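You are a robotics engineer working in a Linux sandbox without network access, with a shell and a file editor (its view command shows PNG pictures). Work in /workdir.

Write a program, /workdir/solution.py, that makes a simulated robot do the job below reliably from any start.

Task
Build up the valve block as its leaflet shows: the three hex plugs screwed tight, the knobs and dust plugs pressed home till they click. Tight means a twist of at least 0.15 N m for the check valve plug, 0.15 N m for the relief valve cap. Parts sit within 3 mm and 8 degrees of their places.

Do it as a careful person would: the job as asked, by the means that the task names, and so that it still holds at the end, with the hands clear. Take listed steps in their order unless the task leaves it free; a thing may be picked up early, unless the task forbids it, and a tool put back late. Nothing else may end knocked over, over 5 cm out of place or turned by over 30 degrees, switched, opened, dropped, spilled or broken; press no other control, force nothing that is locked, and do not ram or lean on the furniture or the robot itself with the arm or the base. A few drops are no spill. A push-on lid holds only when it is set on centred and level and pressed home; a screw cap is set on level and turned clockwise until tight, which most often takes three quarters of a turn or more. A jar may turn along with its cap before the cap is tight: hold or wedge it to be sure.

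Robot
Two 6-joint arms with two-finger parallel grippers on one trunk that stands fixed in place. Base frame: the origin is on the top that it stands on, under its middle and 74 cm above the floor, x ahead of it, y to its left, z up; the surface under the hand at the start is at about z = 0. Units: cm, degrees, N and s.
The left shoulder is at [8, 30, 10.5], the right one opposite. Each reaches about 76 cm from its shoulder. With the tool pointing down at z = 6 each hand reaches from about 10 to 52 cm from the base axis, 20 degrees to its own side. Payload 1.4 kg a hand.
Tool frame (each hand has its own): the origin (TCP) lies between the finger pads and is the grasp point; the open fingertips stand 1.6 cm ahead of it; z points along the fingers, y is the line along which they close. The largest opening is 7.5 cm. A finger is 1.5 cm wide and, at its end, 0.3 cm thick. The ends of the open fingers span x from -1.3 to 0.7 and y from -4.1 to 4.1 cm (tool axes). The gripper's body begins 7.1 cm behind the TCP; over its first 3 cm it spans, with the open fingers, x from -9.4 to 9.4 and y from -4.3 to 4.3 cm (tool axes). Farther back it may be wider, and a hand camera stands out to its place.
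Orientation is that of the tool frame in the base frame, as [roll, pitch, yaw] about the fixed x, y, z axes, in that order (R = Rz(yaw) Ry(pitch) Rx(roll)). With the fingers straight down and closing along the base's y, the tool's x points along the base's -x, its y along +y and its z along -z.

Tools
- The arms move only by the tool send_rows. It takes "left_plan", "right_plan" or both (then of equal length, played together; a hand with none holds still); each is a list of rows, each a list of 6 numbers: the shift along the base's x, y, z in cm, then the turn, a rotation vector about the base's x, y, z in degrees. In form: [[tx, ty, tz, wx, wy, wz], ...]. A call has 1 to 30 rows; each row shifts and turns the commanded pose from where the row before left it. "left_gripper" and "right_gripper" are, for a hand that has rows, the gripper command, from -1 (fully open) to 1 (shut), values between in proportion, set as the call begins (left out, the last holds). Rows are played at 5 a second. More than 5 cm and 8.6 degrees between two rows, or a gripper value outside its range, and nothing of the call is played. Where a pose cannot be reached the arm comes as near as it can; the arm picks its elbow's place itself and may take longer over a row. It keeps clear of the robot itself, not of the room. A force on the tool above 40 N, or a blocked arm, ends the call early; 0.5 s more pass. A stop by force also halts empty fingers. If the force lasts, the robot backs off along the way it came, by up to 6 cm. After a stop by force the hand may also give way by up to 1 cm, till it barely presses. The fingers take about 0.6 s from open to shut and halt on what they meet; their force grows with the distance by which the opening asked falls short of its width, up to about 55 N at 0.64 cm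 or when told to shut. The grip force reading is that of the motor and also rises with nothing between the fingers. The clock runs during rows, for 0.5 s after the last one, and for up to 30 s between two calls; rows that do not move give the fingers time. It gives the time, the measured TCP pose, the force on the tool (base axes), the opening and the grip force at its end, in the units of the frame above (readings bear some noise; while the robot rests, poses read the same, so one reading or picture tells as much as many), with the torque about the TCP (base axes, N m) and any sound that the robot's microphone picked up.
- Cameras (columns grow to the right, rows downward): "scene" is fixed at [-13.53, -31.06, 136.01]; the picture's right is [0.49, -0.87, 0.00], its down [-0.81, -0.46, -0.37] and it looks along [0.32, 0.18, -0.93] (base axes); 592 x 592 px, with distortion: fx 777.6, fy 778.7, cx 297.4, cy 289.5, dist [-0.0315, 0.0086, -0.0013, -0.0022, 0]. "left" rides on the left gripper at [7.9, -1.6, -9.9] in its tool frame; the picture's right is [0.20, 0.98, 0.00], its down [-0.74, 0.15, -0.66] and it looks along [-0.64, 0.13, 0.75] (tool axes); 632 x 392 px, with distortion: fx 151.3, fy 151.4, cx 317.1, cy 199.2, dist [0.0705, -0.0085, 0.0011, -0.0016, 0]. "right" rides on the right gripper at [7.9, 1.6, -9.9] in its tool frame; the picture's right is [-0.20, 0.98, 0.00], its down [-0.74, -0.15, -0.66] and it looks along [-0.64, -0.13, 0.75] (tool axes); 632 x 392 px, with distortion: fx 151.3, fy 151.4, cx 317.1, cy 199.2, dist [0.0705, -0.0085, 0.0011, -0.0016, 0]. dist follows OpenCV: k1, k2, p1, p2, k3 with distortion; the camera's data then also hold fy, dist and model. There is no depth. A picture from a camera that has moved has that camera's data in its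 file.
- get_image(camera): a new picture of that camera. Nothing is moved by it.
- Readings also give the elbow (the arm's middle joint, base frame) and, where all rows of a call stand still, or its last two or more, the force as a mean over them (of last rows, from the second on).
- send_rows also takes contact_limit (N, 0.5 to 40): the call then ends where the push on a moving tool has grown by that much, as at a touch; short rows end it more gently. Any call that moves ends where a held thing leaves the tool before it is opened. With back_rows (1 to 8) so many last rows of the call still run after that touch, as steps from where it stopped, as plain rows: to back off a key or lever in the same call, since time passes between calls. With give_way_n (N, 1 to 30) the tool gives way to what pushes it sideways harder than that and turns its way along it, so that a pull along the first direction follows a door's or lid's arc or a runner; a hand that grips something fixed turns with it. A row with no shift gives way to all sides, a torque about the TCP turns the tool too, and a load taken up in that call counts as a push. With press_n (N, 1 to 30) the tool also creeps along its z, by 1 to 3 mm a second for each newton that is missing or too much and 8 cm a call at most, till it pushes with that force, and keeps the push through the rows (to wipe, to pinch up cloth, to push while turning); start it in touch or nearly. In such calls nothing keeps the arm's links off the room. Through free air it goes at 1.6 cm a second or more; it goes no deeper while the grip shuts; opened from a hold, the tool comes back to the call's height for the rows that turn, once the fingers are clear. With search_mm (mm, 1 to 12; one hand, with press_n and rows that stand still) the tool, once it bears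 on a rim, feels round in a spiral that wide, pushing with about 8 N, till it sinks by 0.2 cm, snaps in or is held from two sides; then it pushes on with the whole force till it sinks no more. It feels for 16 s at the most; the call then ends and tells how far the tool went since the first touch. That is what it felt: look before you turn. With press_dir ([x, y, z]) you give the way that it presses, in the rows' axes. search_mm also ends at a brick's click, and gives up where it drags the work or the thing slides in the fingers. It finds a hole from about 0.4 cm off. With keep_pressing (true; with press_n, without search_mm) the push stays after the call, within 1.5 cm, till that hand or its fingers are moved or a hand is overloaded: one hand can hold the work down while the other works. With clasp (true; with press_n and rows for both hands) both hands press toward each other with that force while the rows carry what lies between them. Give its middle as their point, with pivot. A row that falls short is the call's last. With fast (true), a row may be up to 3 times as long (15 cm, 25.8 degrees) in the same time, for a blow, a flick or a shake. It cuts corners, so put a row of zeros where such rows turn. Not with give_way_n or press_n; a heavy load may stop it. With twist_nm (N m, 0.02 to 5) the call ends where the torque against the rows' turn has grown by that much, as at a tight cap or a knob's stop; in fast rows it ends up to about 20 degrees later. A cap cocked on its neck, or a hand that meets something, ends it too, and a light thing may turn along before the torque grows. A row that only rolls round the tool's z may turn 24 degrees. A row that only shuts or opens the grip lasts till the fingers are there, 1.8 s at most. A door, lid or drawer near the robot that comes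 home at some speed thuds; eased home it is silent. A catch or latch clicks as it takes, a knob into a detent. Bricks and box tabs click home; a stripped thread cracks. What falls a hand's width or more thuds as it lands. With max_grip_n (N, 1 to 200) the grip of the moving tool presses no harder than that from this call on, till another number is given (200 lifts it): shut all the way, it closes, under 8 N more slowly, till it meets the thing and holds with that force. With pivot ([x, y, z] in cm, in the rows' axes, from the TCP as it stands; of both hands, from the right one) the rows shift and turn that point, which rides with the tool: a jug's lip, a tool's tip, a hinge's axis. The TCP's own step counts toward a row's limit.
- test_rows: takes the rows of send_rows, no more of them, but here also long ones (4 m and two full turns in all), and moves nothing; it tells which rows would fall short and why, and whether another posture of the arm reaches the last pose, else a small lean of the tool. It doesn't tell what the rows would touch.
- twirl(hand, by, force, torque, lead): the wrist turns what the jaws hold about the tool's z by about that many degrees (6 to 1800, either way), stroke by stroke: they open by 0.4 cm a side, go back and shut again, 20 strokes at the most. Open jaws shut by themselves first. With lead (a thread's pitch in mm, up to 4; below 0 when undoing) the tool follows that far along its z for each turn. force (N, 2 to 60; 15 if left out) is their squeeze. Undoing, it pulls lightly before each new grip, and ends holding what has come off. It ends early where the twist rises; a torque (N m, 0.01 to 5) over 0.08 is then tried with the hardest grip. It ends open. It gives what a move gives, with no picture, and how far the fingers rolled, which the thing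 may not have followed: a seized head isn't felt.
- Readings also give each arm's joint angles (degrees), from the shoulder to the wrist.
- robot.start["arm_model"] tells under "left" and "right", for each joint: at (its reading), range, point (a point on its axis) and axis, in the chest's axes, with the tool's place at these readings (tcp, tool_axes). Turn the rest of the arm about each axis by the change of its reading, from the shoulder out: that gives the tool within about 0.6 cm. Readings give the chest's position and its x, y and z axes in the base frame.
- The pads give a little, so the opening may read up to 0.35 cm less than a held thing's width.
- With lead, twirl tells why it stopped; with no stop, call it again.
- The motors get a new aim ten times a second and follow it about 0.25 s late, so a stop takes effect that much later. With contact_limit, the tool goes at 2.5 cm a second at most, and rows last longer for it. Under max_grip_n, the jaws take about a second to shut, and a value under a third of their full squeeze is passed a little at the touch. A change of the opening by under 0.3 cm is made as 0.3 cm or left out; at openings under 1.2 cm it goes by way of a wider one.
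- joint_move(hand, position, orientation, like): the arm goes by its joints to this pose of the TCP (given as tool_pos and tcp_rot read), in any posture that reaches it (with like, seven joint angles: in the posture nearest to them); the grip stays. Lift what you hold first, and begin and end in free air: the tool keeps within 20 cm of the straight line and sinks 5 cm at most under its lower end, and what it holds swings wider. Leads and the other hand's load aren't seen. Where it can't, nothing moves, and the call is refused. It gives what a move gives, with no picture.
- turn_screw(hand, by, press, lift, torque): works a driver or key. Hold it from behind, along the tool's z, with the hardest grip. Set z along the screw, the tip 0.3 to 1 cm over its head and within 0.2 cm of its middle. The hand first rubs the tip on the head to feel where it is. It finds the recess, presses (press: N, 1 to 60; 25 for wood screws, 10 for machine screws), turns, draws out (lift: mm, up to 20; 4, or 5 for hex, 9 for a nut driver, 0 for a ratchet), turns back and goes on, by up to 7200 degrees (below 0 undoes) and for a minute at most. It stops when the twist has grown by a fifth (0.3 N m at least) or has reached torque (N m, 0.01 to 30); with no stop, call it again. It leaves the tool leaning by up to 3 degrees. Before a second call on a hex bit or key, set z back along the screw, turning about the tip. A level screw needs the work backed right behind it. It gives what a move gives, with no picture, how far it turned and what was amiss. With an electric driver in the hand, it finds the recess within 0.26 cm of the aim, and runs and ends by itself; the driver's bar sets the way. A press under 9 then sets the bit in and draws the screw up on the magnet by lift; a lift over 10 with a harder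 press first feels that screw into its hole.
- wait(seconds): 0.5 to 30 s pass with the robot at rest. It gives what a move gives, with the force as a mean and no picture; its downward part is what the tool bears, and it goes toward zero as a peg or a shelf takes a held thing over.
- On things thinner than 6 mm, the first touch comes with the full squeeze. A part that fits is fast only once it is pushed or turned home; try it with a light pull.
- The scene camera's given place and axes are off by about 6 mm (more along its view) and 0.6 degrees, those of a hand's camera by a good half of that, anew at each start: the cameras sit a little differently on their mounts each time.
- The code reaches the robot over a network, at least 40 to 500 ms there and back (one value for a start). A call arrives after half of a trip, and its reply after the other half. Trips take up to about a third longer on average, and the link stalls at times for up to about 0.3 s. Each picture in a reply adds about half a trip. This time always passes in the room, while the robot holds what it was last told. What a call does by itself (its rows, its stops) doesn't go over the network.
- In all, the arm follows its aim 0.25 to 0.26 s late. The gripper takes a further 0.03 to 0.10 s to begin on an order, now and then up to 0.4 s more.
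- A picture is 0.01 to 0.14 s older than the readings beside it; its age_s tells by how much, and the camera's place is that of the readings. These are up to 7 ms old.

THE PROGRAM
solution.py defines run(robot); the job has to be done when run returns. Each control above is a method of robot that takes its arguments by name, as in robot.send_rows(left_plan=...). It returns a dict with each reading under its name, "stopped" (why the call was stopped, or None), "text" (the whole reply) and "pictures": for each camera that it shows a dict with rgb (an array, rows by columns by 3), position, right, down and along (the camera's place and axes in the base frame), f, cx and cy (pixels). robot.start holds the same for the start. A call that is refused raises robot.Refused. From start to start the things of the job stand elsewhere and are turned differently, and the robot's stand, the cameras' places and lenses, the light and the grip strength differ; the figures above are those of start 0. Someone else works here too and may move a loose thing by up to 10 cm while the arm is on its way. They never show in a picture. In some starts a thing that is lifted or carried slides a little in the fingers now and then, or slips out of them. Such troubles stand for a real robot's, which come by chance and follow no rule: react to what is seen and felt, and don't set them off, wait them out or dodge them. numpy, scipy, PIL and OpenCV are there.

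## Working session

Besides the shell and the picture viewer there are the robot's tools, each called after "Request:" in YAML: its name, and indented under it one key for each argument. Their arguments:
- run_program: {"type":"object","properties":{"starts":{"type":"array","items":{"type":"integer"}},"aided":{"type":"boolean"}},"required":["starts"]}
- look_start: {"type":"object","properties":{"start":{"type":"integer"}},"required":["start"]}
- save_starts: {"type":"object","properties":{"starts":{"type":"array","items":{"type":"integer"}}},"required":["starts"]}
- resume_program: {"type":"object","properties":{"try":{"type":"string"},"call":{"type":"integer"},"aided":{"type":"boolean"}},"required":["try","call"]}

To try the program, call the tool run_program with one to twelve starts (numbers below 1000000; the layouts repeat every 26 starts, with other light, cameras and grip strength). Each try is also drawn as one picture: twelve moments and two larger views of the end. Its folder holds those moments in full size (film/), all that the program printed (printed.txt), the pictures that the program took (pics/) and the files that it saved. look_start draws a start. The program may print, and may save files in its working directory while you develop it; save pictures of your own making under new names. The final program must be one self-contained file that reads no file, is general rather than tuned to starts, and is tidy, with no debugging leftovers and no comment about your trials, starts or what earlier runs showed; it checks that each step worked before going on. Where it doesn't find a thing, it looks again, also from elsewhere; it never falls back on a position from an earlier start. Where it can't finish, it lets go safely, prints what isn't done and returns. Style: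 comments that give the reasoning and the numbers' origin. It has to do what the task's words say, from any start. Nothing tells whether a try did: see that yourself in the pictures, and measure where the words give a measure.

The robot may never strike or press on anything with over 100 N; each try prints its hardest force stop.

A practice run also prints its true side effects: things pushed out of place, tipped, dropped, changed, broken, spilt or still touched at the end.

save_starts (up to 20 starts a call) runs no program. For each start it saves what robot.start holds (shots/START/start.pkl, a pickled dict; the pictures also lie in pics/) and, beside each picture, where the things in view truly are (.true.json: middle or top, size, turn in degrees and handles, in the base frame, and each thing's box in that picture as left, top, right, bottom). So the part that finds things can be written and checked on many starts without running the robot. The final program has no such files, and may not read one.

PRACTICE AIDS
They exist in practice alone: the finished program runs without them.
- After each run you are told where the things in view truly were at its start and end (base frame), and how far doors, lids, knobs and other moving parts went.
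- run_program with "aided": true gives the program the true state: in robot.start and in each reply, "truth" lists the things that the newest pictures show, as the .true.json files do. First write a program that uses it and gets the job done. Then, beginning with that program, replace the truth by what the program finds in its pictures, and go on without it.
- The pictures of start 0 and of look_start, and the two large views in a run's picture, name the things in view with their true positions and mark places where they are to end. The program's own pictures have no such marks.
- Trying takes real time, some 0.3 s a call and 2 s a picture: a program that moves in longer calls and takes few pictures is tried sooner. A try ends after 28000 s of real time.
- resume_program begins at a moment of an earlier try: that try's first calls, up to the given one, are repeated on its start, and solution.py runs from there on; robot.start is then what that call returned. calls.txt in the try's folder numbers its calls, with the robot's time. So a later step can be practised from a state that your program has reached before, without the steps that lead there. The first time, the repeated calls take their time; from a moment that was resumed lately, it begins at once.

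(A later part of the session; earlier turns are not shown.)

```bash
cd /workdir && cat src/80_job*
```

```text
# ---------------------------------------------------------------------------------------------
# The job
# ---------------------------------------------------------------------------------------------


class Seat:
    """Where a part goes. Heights are those of the part's lower end over the block's top.

    A part that misses its hole stops at the rim, one that is commanded to the aim and gets
    below enough is in, and rest is where it ends up. Readings of a touch are 0.2 cm too deep.
    """

    def __init__(self, block, kind, bore, rim, aim, enough, rest):
        self.block, self.kind, self.bore = block, kind, bore
        self.rim, self.aim, self.enough, self.rest = rim, aim, enough, rest
        self.drops = rest < -2  # the part falls down its bore once it is let go
        self.filled = self.done = False

    def point(self, height):
        return self.block.point(self.bore) + height * UP

    def part(self, height=None):
        height = self.rest if height is None else height
        return Part(self.kind, self.point(height + self.kind.length / 2))


# The leaflet's steps 2 to 9: part, bores, and the heights rim, aim, enough and rest.
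LEAFLET = [
    (POPPET, [RELIEF_BORE], -0.5, -1.2, -0.8, -5.9),
    (BALL, CHECK_BORES, -0.2, -0.55, -0.2, -4.95),
    (RELIEF_SPRING, [RELIEF_BORE], -SEAT, -1.6, -1.1, -4.05),
    (CHECK_SPRING, CHECK_BORES, -SEAT, -1.45, -1.05, -3.4),
    (RELIEF_RING, [RELIEF_BORE], 0.2, 0.2, 0.8, -0.42),
    (CHECK_RING, CHECK_BORES, 0.2, 0.2, 0.8, -0.42),
    (RELIEF_CAP, [RELIEF_BORE], 0.05, -1.2, -0.55, -1.3),
    (CHECK_PLUG, CHECK_BORES, 0.05, -1.2, -0.55, -1.3),
    (RETURN_SPRING, SPOOL_BORES, 0.0, -1.1, -0.7, -5.9),
    (SPOOL, SPOOL_BORES, 0.0, -3.2, -0.7, -3.65),
    (KNOB, SPOOL_BORES, 4.05, 3.1, 3.45, 2.85),
    (DUST_PLUGS["red"], [PORTS["red"]], 0.0, -1.0, -0.6, -1.0),
    (DUST_PLUGS["blue"], [PORTS["blue"]], 0.0, -1.0, -0.6, -1.0)]
# The depth and the radius of the opening through which each coloured part drops.
MOUTHS = {POPPET: (SEAT, 1.24), RELIEF_SPRING: (SEAT, 1.24), CHECK_SPRING: (SEAT, 1.04),
          RETURN_SPRING: (0.0, 0.81)}

# Where to try when a part misses its hole, along the tool's x and y. Holes take a part from
# about 0.15 cm off, and the pads tell its y better than the camera tells its x.
HOPS = [(0, 0), (0.2, 0), (-0.2, 0), (0, 0.18), (0, -0.18), (0.4, 0), (-0.4, 0),
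        (0.2, 0.2), (-0.2, -0.2), (0.2, -0.2), (-0.2, 0.2), (0.6, 0), (-0.6, 0)]


class Job(Handler):
    """Builds the parts in, one seat after the other."""

    def __init__(self, robot):
        super().__init__(robot)
        self.seats = []

    @property
    def holder(self):
        return next((arm for arm in self.arms if arm.load is not None), None)

    def hover(self, arm, seat):
        """Holds the part over its seat; gives the tool's axes."""
        axes, joints = self.put_poses(arm, arm.load, seat, 2.0)
        i = self.first_reachable(arm, joints, range(len(joints)))
        if i is None:
            raise Trouble(f"the {seat.kind.name} cannot be brought to its seat in this grip")
        self.travel(arm, joints[i, 1], rest=1)
        arm.slide(seat.point(max(seat.rim, 0) + 1.2) - axes[i] @ arm.load.at(0), axes[i],
                  speed=5.0, rest=4)
        view = self.align(arm, arm.load.posed(*arm.pose()).at(0))
        if seat.kind.colour != "steel":  # it may have slid in the fingers on the way
            found = self.finder.in_hand(arm, view, 0.85)
            if found.match > 0.45 and norm(found.centre - arm.load.centre) > 0.25:
                arm.load = found
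        return axes[i]

    def lower(self, arm, seat):
        """Lowers the held part into its hole, trying round about where it meets the rim."""
        axes, end = self.hover(arm, seat), arm.load.at(0)
        side = unit(axes[:, 1] * [1, 1, 0])

        def pose(height, hop):
            return seat.point(height) - axes @ end + np.array(hop) @ [np.cross(side, UP), side]

        depth = max(seat.aim, seat.rim - 1.2)
        for hop in HOPS:
            arm.slide(pose(seat.rim + 0.6, hop), axes, speed=4.0, rest=2, free=False)
            arm.slide(pose(seat.rim + 0.25, hop), axes, speed=3.0, rest=3)
            arm.settle(pose(seat.rim + 0.25, hop), axes, 0.05, end, 0.2)
            arm.slide(pose(depth, hop), axes, speed=2.5, rest=3, free=False)
            lag = self.height(arm) - depth
            if lag > 0.25 and arm.force[2] < 3.5:  # the joints stick; nothing is in the way
                arm.slide(pose(depth - lag + 0.1, hop), axes, speed=2.5, rest=3, free=False)
            # What is to drop down its bore must hang free, or it has only slid in the fingers.
            if self.height(arm) < seat.enough and not (seat.drops and arm.force[2] > 4.5):
                if seat.aim < depth - 0.1:
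                    arm.slide(pose(seat.aim, hop), axes, speed=3.0, rest=3, free=False)
                return
        raise Trouble(f"the {seat.kind.name} does not go in")

    @staticmethod
    def height(arm):
        return arm.load.posed(*arm.pose()).at(0)[2] - TOP

    def over(self, point, headings, opening):
        """The arm and the heading, of these, with which the fingers reach a point on the block."""
        options = []
        for arm in self.able:
            joints, gaps = self.usable(arm, np.tile(point + 0.2 * UP, (len(headings), 1)),
                                       aimed(headings), opening, self.room.fitted, 2.3)
            costs = awkward(joints[:, 0]) + np.arange(len(headings)) / 8 + 0.7 * arm.folded
            i = self.first_reachable(arm, joints, [i for i in costs.argsort() if gaps[i] > 0])
            if i is not None:
                options.append((costs[i], arm, headings[i], joints[i, 1]))
        if not options:
            raise Trouble("no hand reaches that place on the block")
        _, arm, heading, joints = min(options, key=lambda option: option[0])
        self.travel(arm, joints, opening)
        return arm, aimed(heading)

    def ring_offset(self, arm, seat):
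        """How far off its seat an O-ring seems to lie, if the hand's camera shows it at all."""
        view, home, ring = self.fitted_view(self.snap(arm)), seat.part(), seat.part()
        for starts in (np.zeros((1, 3)), 2.2 * circle(8)):
            if not ring.seen:
                ring = max((self.finder.locate([view], Part(seat.kind, home.centre + start), 1.3)
                            for start in starts), key=lambda part: part.gain)
                ring = self.finder.locate([view], self.finder.locate([view], ring), 0.3)
        return [ring.centre - home.centre] if ring.seen else []

    def centre_ring(self, arm, seat):
        """Tells whether an O-ring lies flat in its seat; one that rides on the rim is wiped in.

        Such a ring is raised and off to one side. From one side the two may cancel, so it is
        looked at from two. Then the fingers shut just over the block's top, along the line on
        which it is off, till they are as far apart as it is wide, and it drops in.
        """
        width, middle = 2 * seat.kind.radius, seat.point(TIP + 0.2)
        for _ in range(7):
            offsets = self.ring_offset(arm, seat)
            behind = np.degrees(np.arctan2(*arm.pose()[1][1::-1, 0]))
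            arm, _ = self.over(middle, behind + np.array([0, 30, -30, 60, -60, 90, -90]), WIDE)
            offsets += self.ring_offset(arm, seat)
            if not offsets:
                return False
            if norm(offsets).max() < 0.2:  # a seated one measures up to 0.15 cm off
                return True
            way, far = unit(np.mean(offsets, 0)), norm(offsets).max()
            point = middle + way * max(far - 1.4, 0)
            heading = np.degrees(np.arctan2(way[1], way[0])) + np.array(
                [side + swing for swing in (0, 15, -15, 30, -30) for side in (90, -90)])
            arm, axes = self.over(point, heading, min(width + 2 * far + 0.9, WIDE))
            self.align(arm, point)
            arm.slide(point + 0.4 * UP, axes, speed=5.0, rest=3)
            arm.settle(point, axes, 0.06, height=0.1)
            arm.shut(14, width - 0.1)
            self.release(arm, width + 0.6)
        raise Trouble(f"the {seat.kind.name} does not lie flat")

    def press_home(self, arm, seat):
        """Presses in steps till the click; push fits here take up to about 25 N."""
        joints = arm.joints
        for force in (8, 14, 20, 26, 31, 35):
            arm.push(joints, force)
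            if "snap" in arm.heard:
                break
        arm.follow([joints], speed=6.0, free=False)
        if "snap" not in arm.heard:
            raise Trouble(f"the {seat.kind.name} did not click")

    def tighten(self, seat):
        """Screws a plug in by strokes of whole flats; tells whether it was there to be turned."""
        kind, options = seat.kind, []
        opening, angles = 2 * kind.radius + 0.6, np.arange(-180, 181, 10)
        point = seat.point(0.85 + TIP + 0.15)  # the fingertips just over the flange
        for arm in self.able:
            outward = np.degrees(np.arctan2(*(point - arm.base)[1::-1]))
            joints, gaps = self.usable(arm, np.tile(point, (len(angles), 1)), aimed(outward + angles),
                                       opening, self.room.fitted[-1:], 1.8)
            for first, flats in product(range(len(angles)), (1, 2, 3)):
                span = slice(first, first + 6 * flats + 1)
                if first + 6 * flats < len(angles) and gaps[span].min() > 0.1:
                    options.append((awkward(joints[span, 0]).max() - 2 * flats
                                    + 0.5 * arm.folded,
                                    arm, outward + angles[span][::-1], joints[span][::-1]))
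        options.sort(key=lambda option: option[0])
        for _, arm, headings, joints in options[:30]:
            if arm.can_reach([joints[0, 1], *joints[::2, 0]]):
                break
        else:
            raise Trouble(f"the {kind.name} cannot be turned")
        self.travel(arm, joints[0, 1], opening)
        self.align(arm, point)
        turned = 0
        while turned < 2000:
            arm.slide(point, aimed(headings[0]), speed=5.0, rest=3)
            arm.settle(point, aimed(headings[0]), 0.12, height=0.15)
            if norm(arm.miss(point, aimed(headings[0]), TIP * UP)[0]) > 0.45:
                raise Trouble(f"something keeps the fingers from the {kind.name}'s head")
            arm.shut(20)
            if arm.width < 0.5 * kind.width:
                self.release(arm, opening)
                return False
            if arm.reply["stopped"] or not kind.width - 0.5 < arm.width < kind.width + 0.3:
                raise Trouble(f"the fingers do not hold the {kind.name}'s head")
            for heading in headings[3::3]:
                turned += 30
                free = self.turn_head(arm, point - 0.15 * UP, aimed(heading), twist_nm=0.3)
                if (not free or abs(self.twist(arm)) > 0.22) and self.is_tight(arm):
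                    self.release(arm, opening)
                    return True
            arm.let_go(opening)
            for heading in headings[::-6][1:-1]:
                arm.slide(point, aimed(heading), speed=15.0, rest=0)
        raise Trouble(f"the {kind.name} does not get tight")

    @staticmethod
    def turn_head(arm, point, axes, **options):
        """Turns the fingers with a plug's head between them; tells whether they got there."""
        free = arm.slide(point, axes, speed=8.0, free=False, **options)
        if arm.width < 2.0:  # the smallest head is 2.7 cm across its flats
            raise Trouble("the fingers have slid off a plug's head")
        return free

    @staticmethod
    def twist(arm):
        return arm.reply[arm.hand + "_torque"][2]

    def is_tight(self, arm):
        """Turns on gently. The wrist's friction is about 0.1 N m of what the torque reads."""
        point, axes = arm.pose()
        for angle in range(2, 21, 2):
            self.turn_head(arm, point, turn(-angle * UP) @ axes, rest=3)
            if self.twist(arm) > 0.36:
                return True
        return False

    def book(self, seat, filled):
        """Notes that a seat has got its part, or has not after all."""
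        seat.filled = filled
        self.room.fitted = [seat.part() for seat in self.seats if seat.filled]
        self.finder.loose[seat.kind] += -1 if filled else 1
        self.finder.share_out()

    def place(self, seat):
        """Brings a part to its seat, and lets go of it once it is in."""
        arm = self.holder or self.fetch(seat)
        arm.heard = ""
        try:
            self.lower(arm, seat)
            if seat.kind in CLICKED:
                self.press_home(arm, seat)
        except Trouble:
            if seat.kind is KNOB and arm.load is not None:
                # Its hole is somewhere underneath, and will show when it is turned over.
                arm.load.tip(-arm.load.axis)
            raise
        self.book(seat, True)
        self.release(arm, rise=4.0 if seat.kind is SPOOL else 2.5)
        return arm

    def has_dropped(self, arm, seat):
        """Whether a coloured part has gone down its bore; one that has not is loose again."""
        view, (depth, radius) = self.fitted_view(self.snap(arm)), MOUTHS[seat.kind]
        if not self.finder.sticks_out(view, seat.kind, seat.point(-depth), radius):
            return True
        stuck = self.finder.locate([view], seat.part(seat.aim), 0.6)
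        stuck.perched = True
        lying = self.finder.identify([view], stuck.centre, TOP, [seat.kind]).get(seat.kind, stuck)
        part = max(stuck, lying, key=lambda part: part.gain)
        if part.match > 0.35:
            self.finder.finds.append({seat.kind: part})
            self.finder.share_out()
        return part.match <= 0.35

    def is_in(self, seat, arm):
        """Sees a part home that has been let go. The others were felt or heard going in."""
        if seat.kind in SCREWED:
            return self.tighten(seat)
        if seat.kind not in (*RINGS, *MOUTHS):
            return True
        arm = arm or self.over(seat.point(TIP + 0.2), HEADINGS[::3], WIDE)[0]
        return self.centre_ring(arm, seat) if seat.kind in RINGS else self.has_dropped(arm, seat)

    def fit(self, seat):
        """Builds one part in. After a trouble it goes on from where it was."""
        if not self.is_in(seat, None if seat.filled else self.place(seat)):
            self.book(seat, False)
            raise Trouble(f"the {seat.kind.name} is not in its seat")
        seat.done = True

    def trace(self, arm, seat, place):
        """Looks for a part that has got away at that place.

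        What was right over its bore and shows nowhere else has gone into it.
        """
        kind, above = seat.kind, norm((place - seat.point(0))[:2]) < 2.0
        if not (above and kind in MOUTHS) or self.has_dropped(arm, seat):
            self.search(kind, place)
        if above and self.finder.missing(kind) > self.unfound and kind not in CLICKED:
            self.book(seat, True)
        self.unfound = self.finder.missing(kind)

    def recover(self, seat, trouble):
        """Gets the hands clear, and puts down what they hold if there is a place for it."""
        for arm in [arm for arm in self.able if arm.load is not None or not arm.folded]:
            place = (arm.load.posed(*arm.pose()).centre if arm.load else arm.pose()[0])
            if arm.load is not None and not isinstance(trouble, Dropped):
                arm.rise(2.5)
                arm.correct(-arm.local)
                if seat.kind is not SPOOL:  # that cannot be stood on the bench
                    self.set_down(arm, seat)
                continue
            self.release(arm, (arm.held_width if arm.load else arm.width) + 0.6, 2.0)
            if self.finder.missing(seat.kind) > self.unfound:
                self.trace(arm, seat, place)

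    def persist(self, seat):
        """Tries a step till it is done, with a fresh look at everything after every third try."""
        trouble, self.failures, self.unfound = None, [], self.finder.missing(seat.kind)
        for attempt in range(10):
            try:
                if trouble is not None:
                    self.recover(seat, trouble)
                if attempt % 3 == 0 and attempt and not (seat.filled or self.holder):
                    self.take_stock()
                return self.fit(seat)
            except SETBACKS as new:
                trouble = new
        raise trouble

    def prepare(self):
        self.bearings()
        self.take_stock(self.views)
        self.seats = [Seat(self.block, kind, bore, *heights)
                      for kind, bores, *heights in LEAFLET for bore in bores]

    def build(self):
        for seat in self.seats:
            if not seat.done:
                self.persist(seat)

    def stand_back(self):
        """Lets go of what is held, on the bench if that can be done, and folds both arms away."""
        for arm in self.arms:
            if arm.load is not None:
                with suppress(*SETBACKS):
                    self.set_down(arm, next(seat for seat in self.seats if not seat.done))
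            if arm.load is not None:
                with suppress(Trouble):
                    arm.feel(0.5, 8.0)
                self.release(arm)
        for arm in sorted(self.arms, key=lambda arm: arm.folded) * 2:
            with suppress(Trouble):
                self.travel(arm, arm.home)


def run(robot):
    job = Job(robot)
    try:
        job.prepare()
        job.build()
        print("The valve block is built up.")
    except SETBACKS as trouble:
        left = [seat.kind.name for seat in job.seats if not seat.done]
        print(f"Stopped, as {trouble}. Not built in: {', '.join(left) or 'any part'}.")
    finally:
        job.stand_back()
```

```bash
cd /workdir && cat src/40_parts.py src/50_room.py
```

```text
# ---------------------------------------------------------------------------------------------
# The parts, and how they show in a picture
# ---------------------------------------------------------------------------------------------


def arc(radius, centre, low, high, steps=9):
    """Rings (height, radius) of a ball's zone between two latitudes."""
    angle = np.radians(np.linspace(low, high, steps))
    return list(zip(centre + radius * np.sin(angle), radius * np.cos(angle)))


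def stack(*drums):
    """Cylinders (top, radius) that stand on each other."""
    feet = [0] + [top for top, _ in drums]
    return [[(foot, radius), (top, radius)] for foot, (top, radius) in zip(feet, drums)]


def coil(radius, length):
    return dict(pieces=stack((length, radius)), rests=(0, 90), reversible=True, waist=length / 2,
                hole=[(0, radius - 0.2), (length, radius - 0.2)], faint=0.35)


def torus(radius):
    cord = arc(0.28, 0.28, -90, 90, 5)
    return dict(pieces=[[(z, radius - 0.3 + r) for z, r in cord]], rests=(0,), reversible=True,
                hole=[(z, radius - 0.3 - r) for z, r in cord], waist=0.28, width=0.5, faint=0.3,
                least=0.28, squeeze=14)


class Kind:
    """A kind of part. All are round: convex pieces, each given by rings (height, radius).

    Heights count from the part's lower end as it is built in. rests are the tilts of its axis
    at which it can lie on a level surface. The pads take it at its waist; while it stands, the
    fingertips go down to its hem, if it has one, as what is below that goes into the block.
    faint is the share of its silhouette that may fail to show its colour. From the match least
    it counts as seen where it is expected, and from sure anywhere: shadows and marks match by
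    up to 0.4, and so does polished steel.
    """

    def __init__(self, name, colour, count, pieces, rests, waist, hem=None, hole=(),
                 reversible=False, faint=0.5, least=0.1, sure=0.42, squeeze=30, width=None):
        self.name, self.colour, self.count = name, colour, count
        self.pieces = [np.array(piece, float) for piece in pieces]
        self.rings = np.vstack(self.pieces)
        self.hole = np.array(hole, float)
        self.length, self.radius = self.rings.max(0)
        self.rests, self.reversible = rests, reversible
        self.faint, self.least, self.sure = faint, least, sure
        self.waist, self.hem, self.squeeze = waist, hem, squeeze
        self.width = width or 2 * max(np.interp(waist, *piece.T, left=0, right=0)
                                      for piece in self.pieces)

    def depth(self, axis):
        """How far the part reaches below its middle when its axis points that way."""
        rise = np.asarray(axis)[..., 2:]
        return ((self.length / 2 - self.rings[:, 0]) * rise
                + self.rings[:, 1] * np.sqrt(np.maximum(1 - rise ** 2, 0))).max(-1)

    def resting_axes(self):
        axes = []
        for tilt in np.radians(self.rests):
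            count = 1 if np.sin(tilt) < 0.01 else 12
            around = circle(count)[:6 if self.reversible else None]
            axes += list(np.sin(tilt) * around + np.cos(tilt) * UP)
        return axes


BALL = Kind("steel ball", "steel", 2, [arc(0.95, 0.95, -90, 90)], (0,), 0.95, faint=0.35, sure=0.3)
POPPET = Kind("relief poppet", "yellow", 1, [[(0, 0.55), (0.6, 1.15), (1.8, 1.15)]],
              (0, 46, 90, 180), 1.2, 0.95)
CHECK_SPRING = Kind("check spring", "yellow", 2, hem=1.3, **coil(0.9, 2.0))
RELIEF_SPRING = Kind("relief spring", "red", 1, hem=1.5, **coil(1.1, 2.7))
CHECK_RING = Kind("check valve o-ring", "rubber", 2, **torus(1.65))
RELIEF_RING = Kind("relief valve o-ring", "green", 1, **torus(1.85))
CHECK_PLUG = Kind("check valve plug", "steel", 2, stack((1.3, 0.95), (1.5, 1.8), (2.7, 1.45)),
                  (0, 55, 109, 180), 2.1, 1.75, faint=0.4)
RELIEF_CAP = Kind("relief valve cap", "yellow", 1, stack((1.3, 1.15), (1.5, 2.0), (3.2, 1.65)),
                  (0, 55, 103, 180), 2.4, 1.95)
RETURN_SPRING = Kind("return spring", "blue", 2, hem=1.15, **coil(0.7, 2.2))
SPOOL = Kind("valve spool", "steel", 2,
             stack((1.1, 0.78), (1.7, 0.45), (2.6, 0.78), (3.2, 0.45), (4.2, 0.78), (4.8, 0.45),
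                   (6.55, 0.78), (7.7, 0.36)), (90,), 5.5, 4.6, faint=0.3, least=0.06, sure=0.1)
KNOB = Kind("spool knob", "black", 2, [arc(1.4, 1.1, -52, 90)], (0,), 1.1, squeeze=50)
DUST_PLUGS = {
    colour: Kind(f"{colour} dust plug", colour, 1, stack((1.0, 0.72), (1.2, 1.2), (2.3, 0.84)),
                 (0, 64, 108, 180), 1.8, 1.45, squeeze=40)
    for colour in PORTS}
KINDS = [BALL, POPPET, CHECK_SPRING, RELIEF_SPRING, CHECK_RING, RELIEF_RING, CHECK_PLUG, RELIEF_CAP,
         RETURN_SPRING, SPOOL, KNOB, *DUST_PLUGS.values()]
RINGS = (CHECK_RING, RELIEF_RING)
SCREWED = (RELIEF_CAP, CHECK_PLUG)
CLICKED = (KNOB, *DUST_PLUGS.values())


def across(axis):
    """Two unit vectors square to an axis and to each other."""
    first = unit(np.cross(axis, [1.0, 0, 0] if abs(axis[0]) < 0.8 else [0, 1.0, 0]))
    return np.array([first, np.cross(axis, first)])


def tilt_of(axis):
    return np.degrees(np.arccos(np.clip(np.asarray(axis)[..., 2], -1, 1)))


class Part:
    """A part by its middle and its axis, in the base frame or, while held, in the tool frame."""

    ROUND = circle(20)[:, :2]

    def __init__(self, kind, centre, axis=UP):
        self.kind = kind
        self.centre, self.axis = np.array(centre, float), unit(np.array(axis, float))
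        # What the pictures said of it: the views, its score in them and the share of a full one.
        self.views, self.gain, self.match = [], 0.0, 0.0
        self.doubtful = False  # another pose would fit them nearly as well
        self.perched = False  # in a hole or on a peg, which fixes its height and its axis

    @property
    def lodged(self):
        """Whether it is stuck in the mouth of its bore, where it leans by an unknown angle."""
        return self.perched and self.kind not in (SPOOL, KNOB, *RINGS)

    @property
    def seen(self):
        return self.match > self.kind.least

    def at(self, height):
        """The point of its axis at that height above its lower end."""
        return self.centre + (np.asarray(height)[..., None] - self.kind.length / 2) * self.axis

    @property
    def foot(self):
        """The height of its lowest point."""
        return self.centre[2] - self.kind.depth(self.axis)

    def points(self, rings):
        spokes = self.ROUND @ across(self.axis)
        return self.at(rings[:, 0])[:, None] + rings[:, 1, None, None] * spokes

    def posed(self, origin, axes):
        return Part(self.kind, origin + axes @ self.centre, axes @ self.axis)

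    def seen_from(self, origin, axes):
        return self.posed(-axes.T @ origin, axes.T)

    def tip(self, axis):
        """Turns it about its waist."""
        self.centre = self.at(self.kind.waist) + (self.kind.length / 2 - self.kind.waist) * axis
        self.axis = axis

    def clashes(self, other):
        """Whether two parts would take up the same room, beyond the errors of their places."""
        reach = sum(min(part.kind.radius, part.kind.length / 2) for part in (self, other))
        return norm(self.centre - other.centre) < max(1.2, reach - 0.6)

    def rods(self):
        return [(self.at((piece[0, 0] + piece[-1, 0]) / 2), self.axis, piece[:, 1].max(),
                 (piece[-1, 0] - piece[0, 0]) / 2) for piece in self.kind.pieces]

    def balls(self):
        radius = min(self.kind.radius, self.kind.length / 2)
        heights = np.linspace(radius, self.kind.length - radius, 2 + int(self.kind.length / 2))
        centres = self.at(heights)
        if self.kind in RINGS:
            centres = self.points(np.array([[radius, self.kind.radius - radius]]))[0, ::2]
        return np.c_[centres, np.full(len(centres), radius)]


def grown(image, size):
    return cv2.dilate(image, cv2.getStructuringElement(cv2.MORPH_ELLIPSE, (size, size)))


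def log_colours(rgb):
    """Red over green, green over blue, and brightness, as logarithms."""
    red, green, blue = cv2.split(np.log(cv2.GaussianBlur(np.float32(rgb), (0, 0), 0.6) + 6))
    return cv2.merge([red - green, green - blue, green])


def surroundings(image):
    """The median over some 50 pixels of an image with values from 0 to 5.6."""
    coarse = cv2.resize(image * 45, None, fx=0.25, fy=0.25, interpolation=cv2.INTER_AREA)
    median = cv2.medianBlur(np.clip(coarse + 0.5, 0, 255).astype(np.uint8), 13)
    return cv2.resize(median.astype(np.float32), image.shape[::-1]) / 45


def colour_map(view, colour):
    """How surely each pixel has that colour, from 0 to 1.

    Hues count from the bench's brown in the same camera, which takes out the colour cast.
    Against that brown, wood is 0.1 yellower and anything grey has 0.45 less of both ratios.
    """
    if "maps" not in view.cache:
        warm, sunny, light = cv2.split(log_colours(view.rgb) - np.float32([*view.arm.tint, 0]))

        def trimmed(hue, excess):
            """A blurred edge lies where a channel's excess, not its ratio, is down to half."""
            excess = np.maximum(excess, 0) * np.exp(light)
            return grown(hue, 5) * ramp(excess / (grown(excess, 5) + 1), 0.2, 0.6)

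        yellow = trimmed(ramp(sunny - 0.8 * warm, 0.25, 0.55) * ramp(warm, -0.35, -0.2),
                         0.9 - np.exp(-sunny))
        maps = dict(red=trimmed(ramp(warm, 0.2, 0.5), np.exp(warm) - 1.05),
                    blue=trimmed(ramp(-sunny, 0.4, 0.65), np.exp(-sunny) - 1),
                    green=trimmed(np.minimum(ramp(-warm, 0.1, 0.35), ramp(sunny, -0.05, 0.1))
                                  * (1 - yellow), 1 - np.exp(warm)), yellow=yellow)
        # The fringe of a blue or green part passes through grey.
        plain = 1 - grown(np.maximum(maps["blue"], maps["green"]), 7)
        pale = -warm - sunny
        sheen = np.clip(surroundings(pale + 2) - 2, -0.05, 0.14)
        grey = ramp(pale - 0.8 * sheen, 0.06, 0.28) * plain
        lighter = light - surroundings(light)
        dark = ramp(-lighter, 0.3, 0.8) * plain * ramp(pale, -0.3, -0.05)
        groove = cv2.morphologyEx(light, cv2.MORPH_BLACKHAT, np.ones((9, 9), np.uint8))
        maps.update(black=np.maximum(grey * (1 - ramp(lighter, 0.1, 0.5)), dark),
                    rubber=np.maximum(ramp(groove, 0.15, 0.5) * plain * ramp(pale, -0.3, -0.1), dark),
                    steel=grey * ramp(lighter, -0.8, -0.4),
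                    pale=ramp(pale, 0.08, 0.25), wood=ramp(sunny, -0.02, 0.12))
        view.cache["maps"] = {name: np.uint8(255 * values) for name, values in maps.items()}
    return view.cache["maps"][colour] / np.float32(255)


def slopes(image):
    """Squared slopes of an image, over all its channels: with the angle doubled, and in size."""
    x, y = (np.atleast_3d(cv2.Sobel(image, cv2.CV_32F, *way, scale=1 / 8))
            for way in ((1, 0), (0, 1)))
    return (x * x - y * y).sum(2), 2 * (x * y).sum(2), (x * x + y * y).sum(2)


class Patch:
    """A small, straight-on, undistorted cut of a view round a point, to hold parts against.

    A part scores by its colour inside its silhouette and by edges along its outlines.
    """

    SLACK = 11  # cells by which a part is shifted about
    BAND = 0.5  # a cm of outline counts as much as this many square cm of colour

    def __init__(self, view, centre, half, step):
        self.view, self.step = view, step
        self.range = norm(centre - view.eye)
        self.ray = (centre - view.eye) / self.range
        self.plane = across(self.ray)
        self.half = int(half / step) + self.SLACK
        grid = np.arange(-self.half, self.half + 1) * step
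        self.points = centre + np.stack(np.meshgrid(grid, grid), -1) @ self.plane
        self.pixels = view.pixel(self.points).astype(np.float32)
        self.known = view.holds(self.points, 1).astype(np.float32)
        self.evidence = {}

    def cut(self, image):
        return cv2.remap(image, self.pixels, None, cv2.INTER_LINEAR,
                         borderMode=cv2.BORDER_REPLICATE)

    def project(self, points):
        way = points - self.view.eye
        scale = self.range / self.step / (way @ self.ray)
        return (way @ self.plane.T) * scale[..., None] + self.half

    def canvas(self):
        """A blank sheet three times as fine as the patch."""
        return np.zeros(3 * np.array(self.known.shape), np.uint8)

    def corners(self, points):
        """Points on a canvas, as OpenCV takes them."""
        return np.round((self.project(points) * 3 + 1) * 16).astype(np.int32)

    def paint(self, canvas, points, shade):
        hull = cv2.convexHull(self.corners(points).reshape(-1, 2))
        return cv2.fillConvexPoly(canvas, hull, shade, cv2.LINE_8, 4)

    def shrunk(self, canvas):
        return cv2.resize(canvas, self.known.shape, interpolation=cv2.INTER_AREA) / np.float32(100)

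    def drawing(self, part):
        """A part with its sides at 1 and the end faces that show at 2."""
        kind, canvas = part.kind, self.canvas()
        order = 1 if part.axis @ self.ray < 0 else -1
        for piece in kind.pieces[::order]:
            points = part.points(piece)[::order]
            self.paint(canvas, points, 100)
            if len(piece) < 5:  # the other pieces are rounded
                self.paint(canvas, points[-1], 200)
        if len(kind.hole):
            points = part.points(kind.hole)[::order]
            self.paint(canvas, points[-1], 100)
            canvas *= np.maximum.reduce([self.paint(np.ones_like(canvas), ring, 0)
                                         for ring in points])
        return self.shrunk(canvas)

    def gleam(self, part):
        """Where polished steel looks grey as it mirrors the room above, and not the brown bench."""
        canvas = self.canvas()
        for piece in part.kind.pieces[::1 if part.axis @ self.ray < 0 else -1]:
            points = part.points(np.vstack([piece[0] * [1, 0], piece, piece[-1] * [1, 0]]))
            beside = np.roll(points, -1, 1)
            facets = np.stack([points[:-1], beside[:-1], beside[1:], points[1:]], 2).reshape(-1, 4, 3)
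            normals = unit(np.cross(facets[:, 2] - facets[:, 0], facets[:, 3] - facets[:, 1]))
            facing = normals @ self.ray
            lit = (facing < 0) & ((self.ray - 2 * facing[:, None] * normals) @ self.view.up > 0.1)
            self.paint(canvas, points, 0)
            for facet in self.corners(facets[lit]):
                cv2.fillConvexPoly(canvas, facet, 100, cv2.LINE_8, 4)
        return self.shrunk(canvas)

    def hide(self, part):
        self.known *= 1 - grown(np.minimum(self.drawing(part), 1), 5)

    def clues(self, kind):
        """What each cell adds if it is inside the part, or on an outline that runs either way."""
        if "edges" not in self.evidence:
            along, slant, size = slopes(log_colours(self.cut(self.view.rgb)))
            scale = grown(size, 5) + (0.35 * self.step) ** 2
            sure = 1 - grown(1 - self.known, 3)
            self.evidence["edges"] = [along / scale * sure, slant / scale * sure, -0.15 * sure]
        if kind not in self.evidence:
            share = (self.cut(colour_map(self.view, kind.colour)) - kind.faint) * self.known
            self.evidence[kind] = cv2.merge([share] + self.evidence["edges"]) * self.step ** 2
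        return self.evidence[kind]

    def evenness(self):
        """What each cell adds if it is on a flat end face, which is lit alike all over."""
        if "even" not in self.evidence:
            size = slopes(log_colours(self.cut(self.view.rgb))[..., 2])[2]
            self.evidence["even"] = (0.7 - 2 * size / (size + (0.5 * self.step) ** 2)) * (
                1 - grown(1 - self.known, 3)) * self.step ** 2
        return self.evidence["even"]

    def scores(self, part, faces):
        """The part's score at each shift by whole cells, and the most that it could score.

        Its faces tell its poses apart, but not it from the bare bench, so they count on demand.
        """
        kind = part.kind
        drawing = self.drawing(part)
        coloured = self.gleam(part) if kind.colour == "steel" else drawing
        along, slant, size = slopes(cv2.GaussianBlur(drawing, (0, 0), 0.5))
        weight = self.BAND / self.step * np.minimum(np.sqrt(size), 0.4) / (size + 1e-6)
        shape = cv2.merge([np.minimum(coloured, 1), along * weight, slant * weight, size * weight])
        inner = slice(self.SLACK, -self.SLACK)
        most = (shape * self.known[..., None]).sum((0, 1)) @ [1 - kind.faint, 0, 0, 0.5]
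        scores = cv2.matchTemplate(self.clues(kind), shape[inner, inner], cv2.TM_CCORR)
        if faces:
            face = np.float32((drawing > 1.9) & (grown(size, 3) < 0.003))
            scores += cv2.matchTemplate(self.evenness(), face[inner, inner], cv2.TM_CCORR)
        return scores, most * self.step ** 2


def best_place(patches, part, shifts, faces=False):
    """The part, moved by that one of the shifts at which it scores best in all patches."""
    total, most = np.zeros(len(shifts)), 1e-3
    for patch in patches:
        scores, full = patch.scores(part, faces)
        if len(patches) > 1:  # views from far apart agree only to about 0.2 cm
            scores = (scores + 2 * grown(scores, 5)) / 3
        moves = patch.project(part.centre + shifts) - patch.project(part.centre) + patch.SLACK
        total += map_coordinates(scores, moves.T[::-1], order=3, mode="nearest")
        most += full
    found = Part(part.kind, part.centre + shifts[total.argmax()], part.axis)
    found.views = [patch.view for patch in patches]
    found.gain, found.match = total.max() / len(patches), total.max() / most
    return found


def square(half, step):
    """Level shifts that fill a square."""
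    steps = np.arange(-half, half + step / 2, step)
    return np.array([[x, y, 0] for x in steps for y in steps])
# ---------------------------------------------------------------------------------------------
# What the hands must keep clear of, and ways round it
# ---------------------------------------------------------------------------------------------

TRAY_TOP = 1.8
TRAY_HALF = np.array([11.0, 9.0, TRAY_TOP])
KIT_HALF = np.array([12.1, 11.6, TRAY_TOP])  # the tray of another kit, which stands to the left
FOOT_HALF = np.array([2.1, BLOCK_HALF[1] + 2.6, 0.8])  # the block's two feet


def length(first, second):
    """Roughly how many cm the hand sweeps between two postures."""
    return norm((first - second) * [0.6, 0.6, 0.5, 0.3, 0.3, 0.15])


def box_distance(points, centre, axes, half):
    beyond = np.abs((points - centre) @ axes) - half
    return norm(np.maximum(beyond, 0)) + np.minimum(beyond.max(-1), 0)


def rod_distance(points, centre, axis, radius, half):
    along = (points - centre) @ axis
    aside = norm(points - centre - along[..., None] * axis) - radius
    along = np.abs(along) - half
    return (np.hypot(np.maximum(aside, 0), np.maximum(along, 0))
            + np.minimum(np.maximum(aside, along), 0))


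def meets_box(eye, rays, reach, centre, axes, half):
    """Which rays from the eye enter a box within that reach."""
    rays, eye = rays @ axes, (eye - centre) @ axes
    ends = np.stack([-half - eye, half - eye], -2) / np.where(rays == 0, 1e-9, rays)[..., None, :]
    enter, leave = ends.min(-2).max(-1), ends.max(-2).min(-1)
    return (enter < leave) & (leave > 0) & (enter < reach)


class Room:
    """The bench with all that stands on it, as boxes and rods."""

    def __init__(self, arms):
        self.arms = arms
        self.block = None
        self.trays = []  # (centre, axes, half sizes)
        self.kit, self.pegs = [], []
        self.parts, self.fitted = [], []  # the loose parts, and those built in
        self.surveyed = False
        # Until the leaflet is found, it is taken to be as near as it could stand.
        self.leaflets = [self.board(43.0, 0.0, 0.0, 120.0)]
        self.random = np.random.default_rng(0)

    @staticmethod
    def board(x, y, heading, half_width):
        """A leaflet by the middle of its foot. It leans back by 18 degrees on a stand 20 cm deep."""
        axes = turn([0, 0, heading]) @ turn([0, 18, 0])
        half = np.array([10.5, half_width, 20.0])
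        return np.array([x, y, 0]) + axes @ [half[0], 0, half[2] - 4], axes, half

    def body(self):
        """The block and its feet."""
        middle, axes = self.block.origin * [1, 1, 0], self.block.axes
        return [(middle, axes, np.r_[BLOCK_HALF, TOP]), (middle, axes, FOOT_HALF)]

    def boxes(self):
        boxes = self.trays + self.kit + self.leaflets
        if not self.surveyed:  # nothing on the bench is taller than a spool in its tray
            boxes = boxes + [(np.zeros(3), np.eye(3), np.array([99, 199, 8.3]))]
        if self.block is not None:
            middle = self.block.origin
            boxes = boxes + self.body() + [
                (middle + [0, -69, 0], np.eye(3), np.array([99, 20, 99])),  # the bench's end wall
                (middle + [66, 0, 0], np.eye(3), np.array([20, 199, 99])),  # its back wall
                (middle + [-58, -60, 0], np.eye(3), np.array([20, 20, 99]))]  # its corner behind
        return boxes

    def level(self, point):
        """The height of what a part at that place (any stack) stands on."""
        flat = np.asarray(point) * [1, 1, 0]
        return np.max([np.zeros(flat.shape[:-1])] + [
            half[2] * (box_distance(flat, centre, axes, half) < 0)
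            for centre, axes, half in self.boxes() if half[2] < 8], axis=0)

    def bears(self, part):
        """Whether a part can lie there: within the error of its place, not sunk nor afloat."""
        balls = part.balls()
        sunk = max((balls[:, 3] - box_distance(balls[:, :3], *box)).max()
                   for box in self.boxes() if box[2][2] < 8)
        return sunk < 0.55 and self.level(part.centre + 0.6 * circle(6)).max() > part.foot - 0.1

    def unclear(self, view, points, level, grey=False):
        """Where a view cannot tell about parts that stand on that level.

        That is where something is in front, and for grey parts also where grey things are behind.
        """
        way = points - view.eye
        reach, rays = norm(way), unit(way)
        if grey:
            reach = np.maximum(reach, (level - view.eye[2]) / np.minimum(rays[..., 2], -1e-3) + 0.3)
        unclear = lookup(view.hidden, view.pixel(points)) > 0
        plates = [(arm.base, np.eye(3), np.array([3.9, 10.3, 0.5])) for arm in self.arms]
        for box in self.boxes() + plates:
            if box[2][2] > level + 0.1 and not (grey and any(box is tray for tray in self.trays)):
                unclear |= meets_box(view.eye, rays, reach, box[0], box[1], box[2] + 0.15 * grey)
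        for tray in self.trays if grey and level < 1 else ():
            unclear |= meets_box(view.eye, rays, norm(way), *tray)
        for centre, radius in zip(*view.bulk):
            along = rays @ (centre - view.eye)
            unclear |= ((norm(centre - view.eye) ** 2 - along ** 2 < radius ** 2)
                        & (along > 0) & (along < reach + radius * grey))
        return unclear

    def behind_block(self, eye, points, margin):
        """Whether the block, grown by a margin, hides points from an eye (any stacks)."""
        middle, axes, half = self.body()[0]
        return meets_box(eye, unit(points - eye), norm(points - eye), middle, axes, half + margin)

    def tall(self):
        """The built-in parts that stand out of the block."""
        return [part for part in self.fitted if part.at(part.kind.length)[2] > TOP + 0.3]

    def rods(self, skip=()):
        rods = [(np.zeros(3), UP, 5.0, 4.5), (np.array([-1.0, 0, 0]), UP, 3.0, 60.0)]  # the mast
        rods += [(arm.base, UP, 5.0, 13.5) for arm in self.arms] + self.pegs
        for part in self.parts + self.fitted:
            if part not in skip:
                rods += part.rods()
        return rods

    def clearance(self, arm, joints, opening, load=None, skip=(), now=False):
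        """The least gap between the arm at these joint angles (any stack) and anything else.

        The leaflet, the wall and the robot itself are known less well and count as nearer.
        The other arm counts as folded away, unless the question is about now.
        """
        centres, radii = arm.balls(joints, opening, load)
        gap = centres[..., 2].copy()
        for box in self.boxes():
            gap = np.minimum(gap, box_distance(centres, *box) - (0.7 if box[2][2] > 15 else 0))
        low, high = centres.reshape(-1, 3).min(0) - 12, centres.reshape(-1, 3).max(0) + 12
        for rod in self.rods(skip):
            if (low[:2] < rod[0][:2]).all() and (rod[0][:2] < high[:2]).all():
                gap = np.minimum(gap, rod_distance(centres, *rod))
        gap = (gap - radii).min(-1)
        gap = np.minimum(gap, arm.own_gap(joints) + 0.4)
        points = arm.chain(joints)[2]
        # With the wrist over the arm's own foot, the least error swings the whole arm about.
        gap = np.minimum(gap, norm((points[..., 4, :] - arm.base)[..., :2]) - 8)
        for snag in arm.snags:
            gap = np.minimum(gap, length(joints, snag) / 2 - 1.5)
        for other in self.arms:
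            if other is not arm:
                for centre, radius in zip(*other.bulk(None if now else other.home)):
                    gap = np.minimum(gap, (norm(centres - centre) - radii - radius - 1.5).min(-1))
        return gap

    def route(self, arm, goal, opening, margin=1.5):
        """Joint angles to pass on the way to a goal.

        The shortest way through a net of random postures; a link is checked only once a
        shortest way uses it.
        """
        start = arm.joints

        def gaps(joints):
            return self.clearance(arm, joints, opening, arm.load, now=True)

        ends = gaps(np.array([start, goal]))

        def passable(first, second):
            count = int(length(first, second) / 1.2) + 2
            joints = first + np.linspace(0, 1, count)[:, None] * (second - first)
            # Near either end the arm may be as close to things as it is there.
            needed = np.minimum.reduce([np.full(count, margin)] + [
                gap - 0.15 + 0.12 * length(joints, end) for gap, end in zip(ends, (start, goal))])
            return (gaps(joints) >= needed).all()

        if passable(start, goal):
            return goal[None]
        for scatter in (0.6, 1.2, 2.0):
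            vias = start + self.random.uniform(-0.4, 1.4, (300, 1)).clip(0, 1) * (goal - start)
            vias = vias + self.random.normal(size=(300, 6)) * scatter * [8, 14, 14, 12, 8, 12]
            vias = np.clip(vias, *(arm.limits.T + arm.offsets + [[3], [-3]]))
            nodes = np.vstack([start, goal, vias[gaps(vias) > margin + 0.3][:70]])
            cost = length(nodes[:, None], nodes) + 4
            checked = np.zeros(cost.shape, bool)
            for _ in range(120):
                before = dijkstra(cost, indices=1, return_predecessors=True)[1]
                if before[0] < 0:
                    break
                way = [0]
                while way[-1] != 1:
                    way.append(before[way[-1]])
                for i, j in zip(way, way[1:]):
                    if not checked[i, j] and not passable(nodes[i], nodes[j]):
                        cost[i, j] = cost[j, i] = 0
                        break
                    checked[i, j] = checked[j, i] = True
                else:
                    return nodes[way[1:]]
        raise Trouble("there is no clear way")
```

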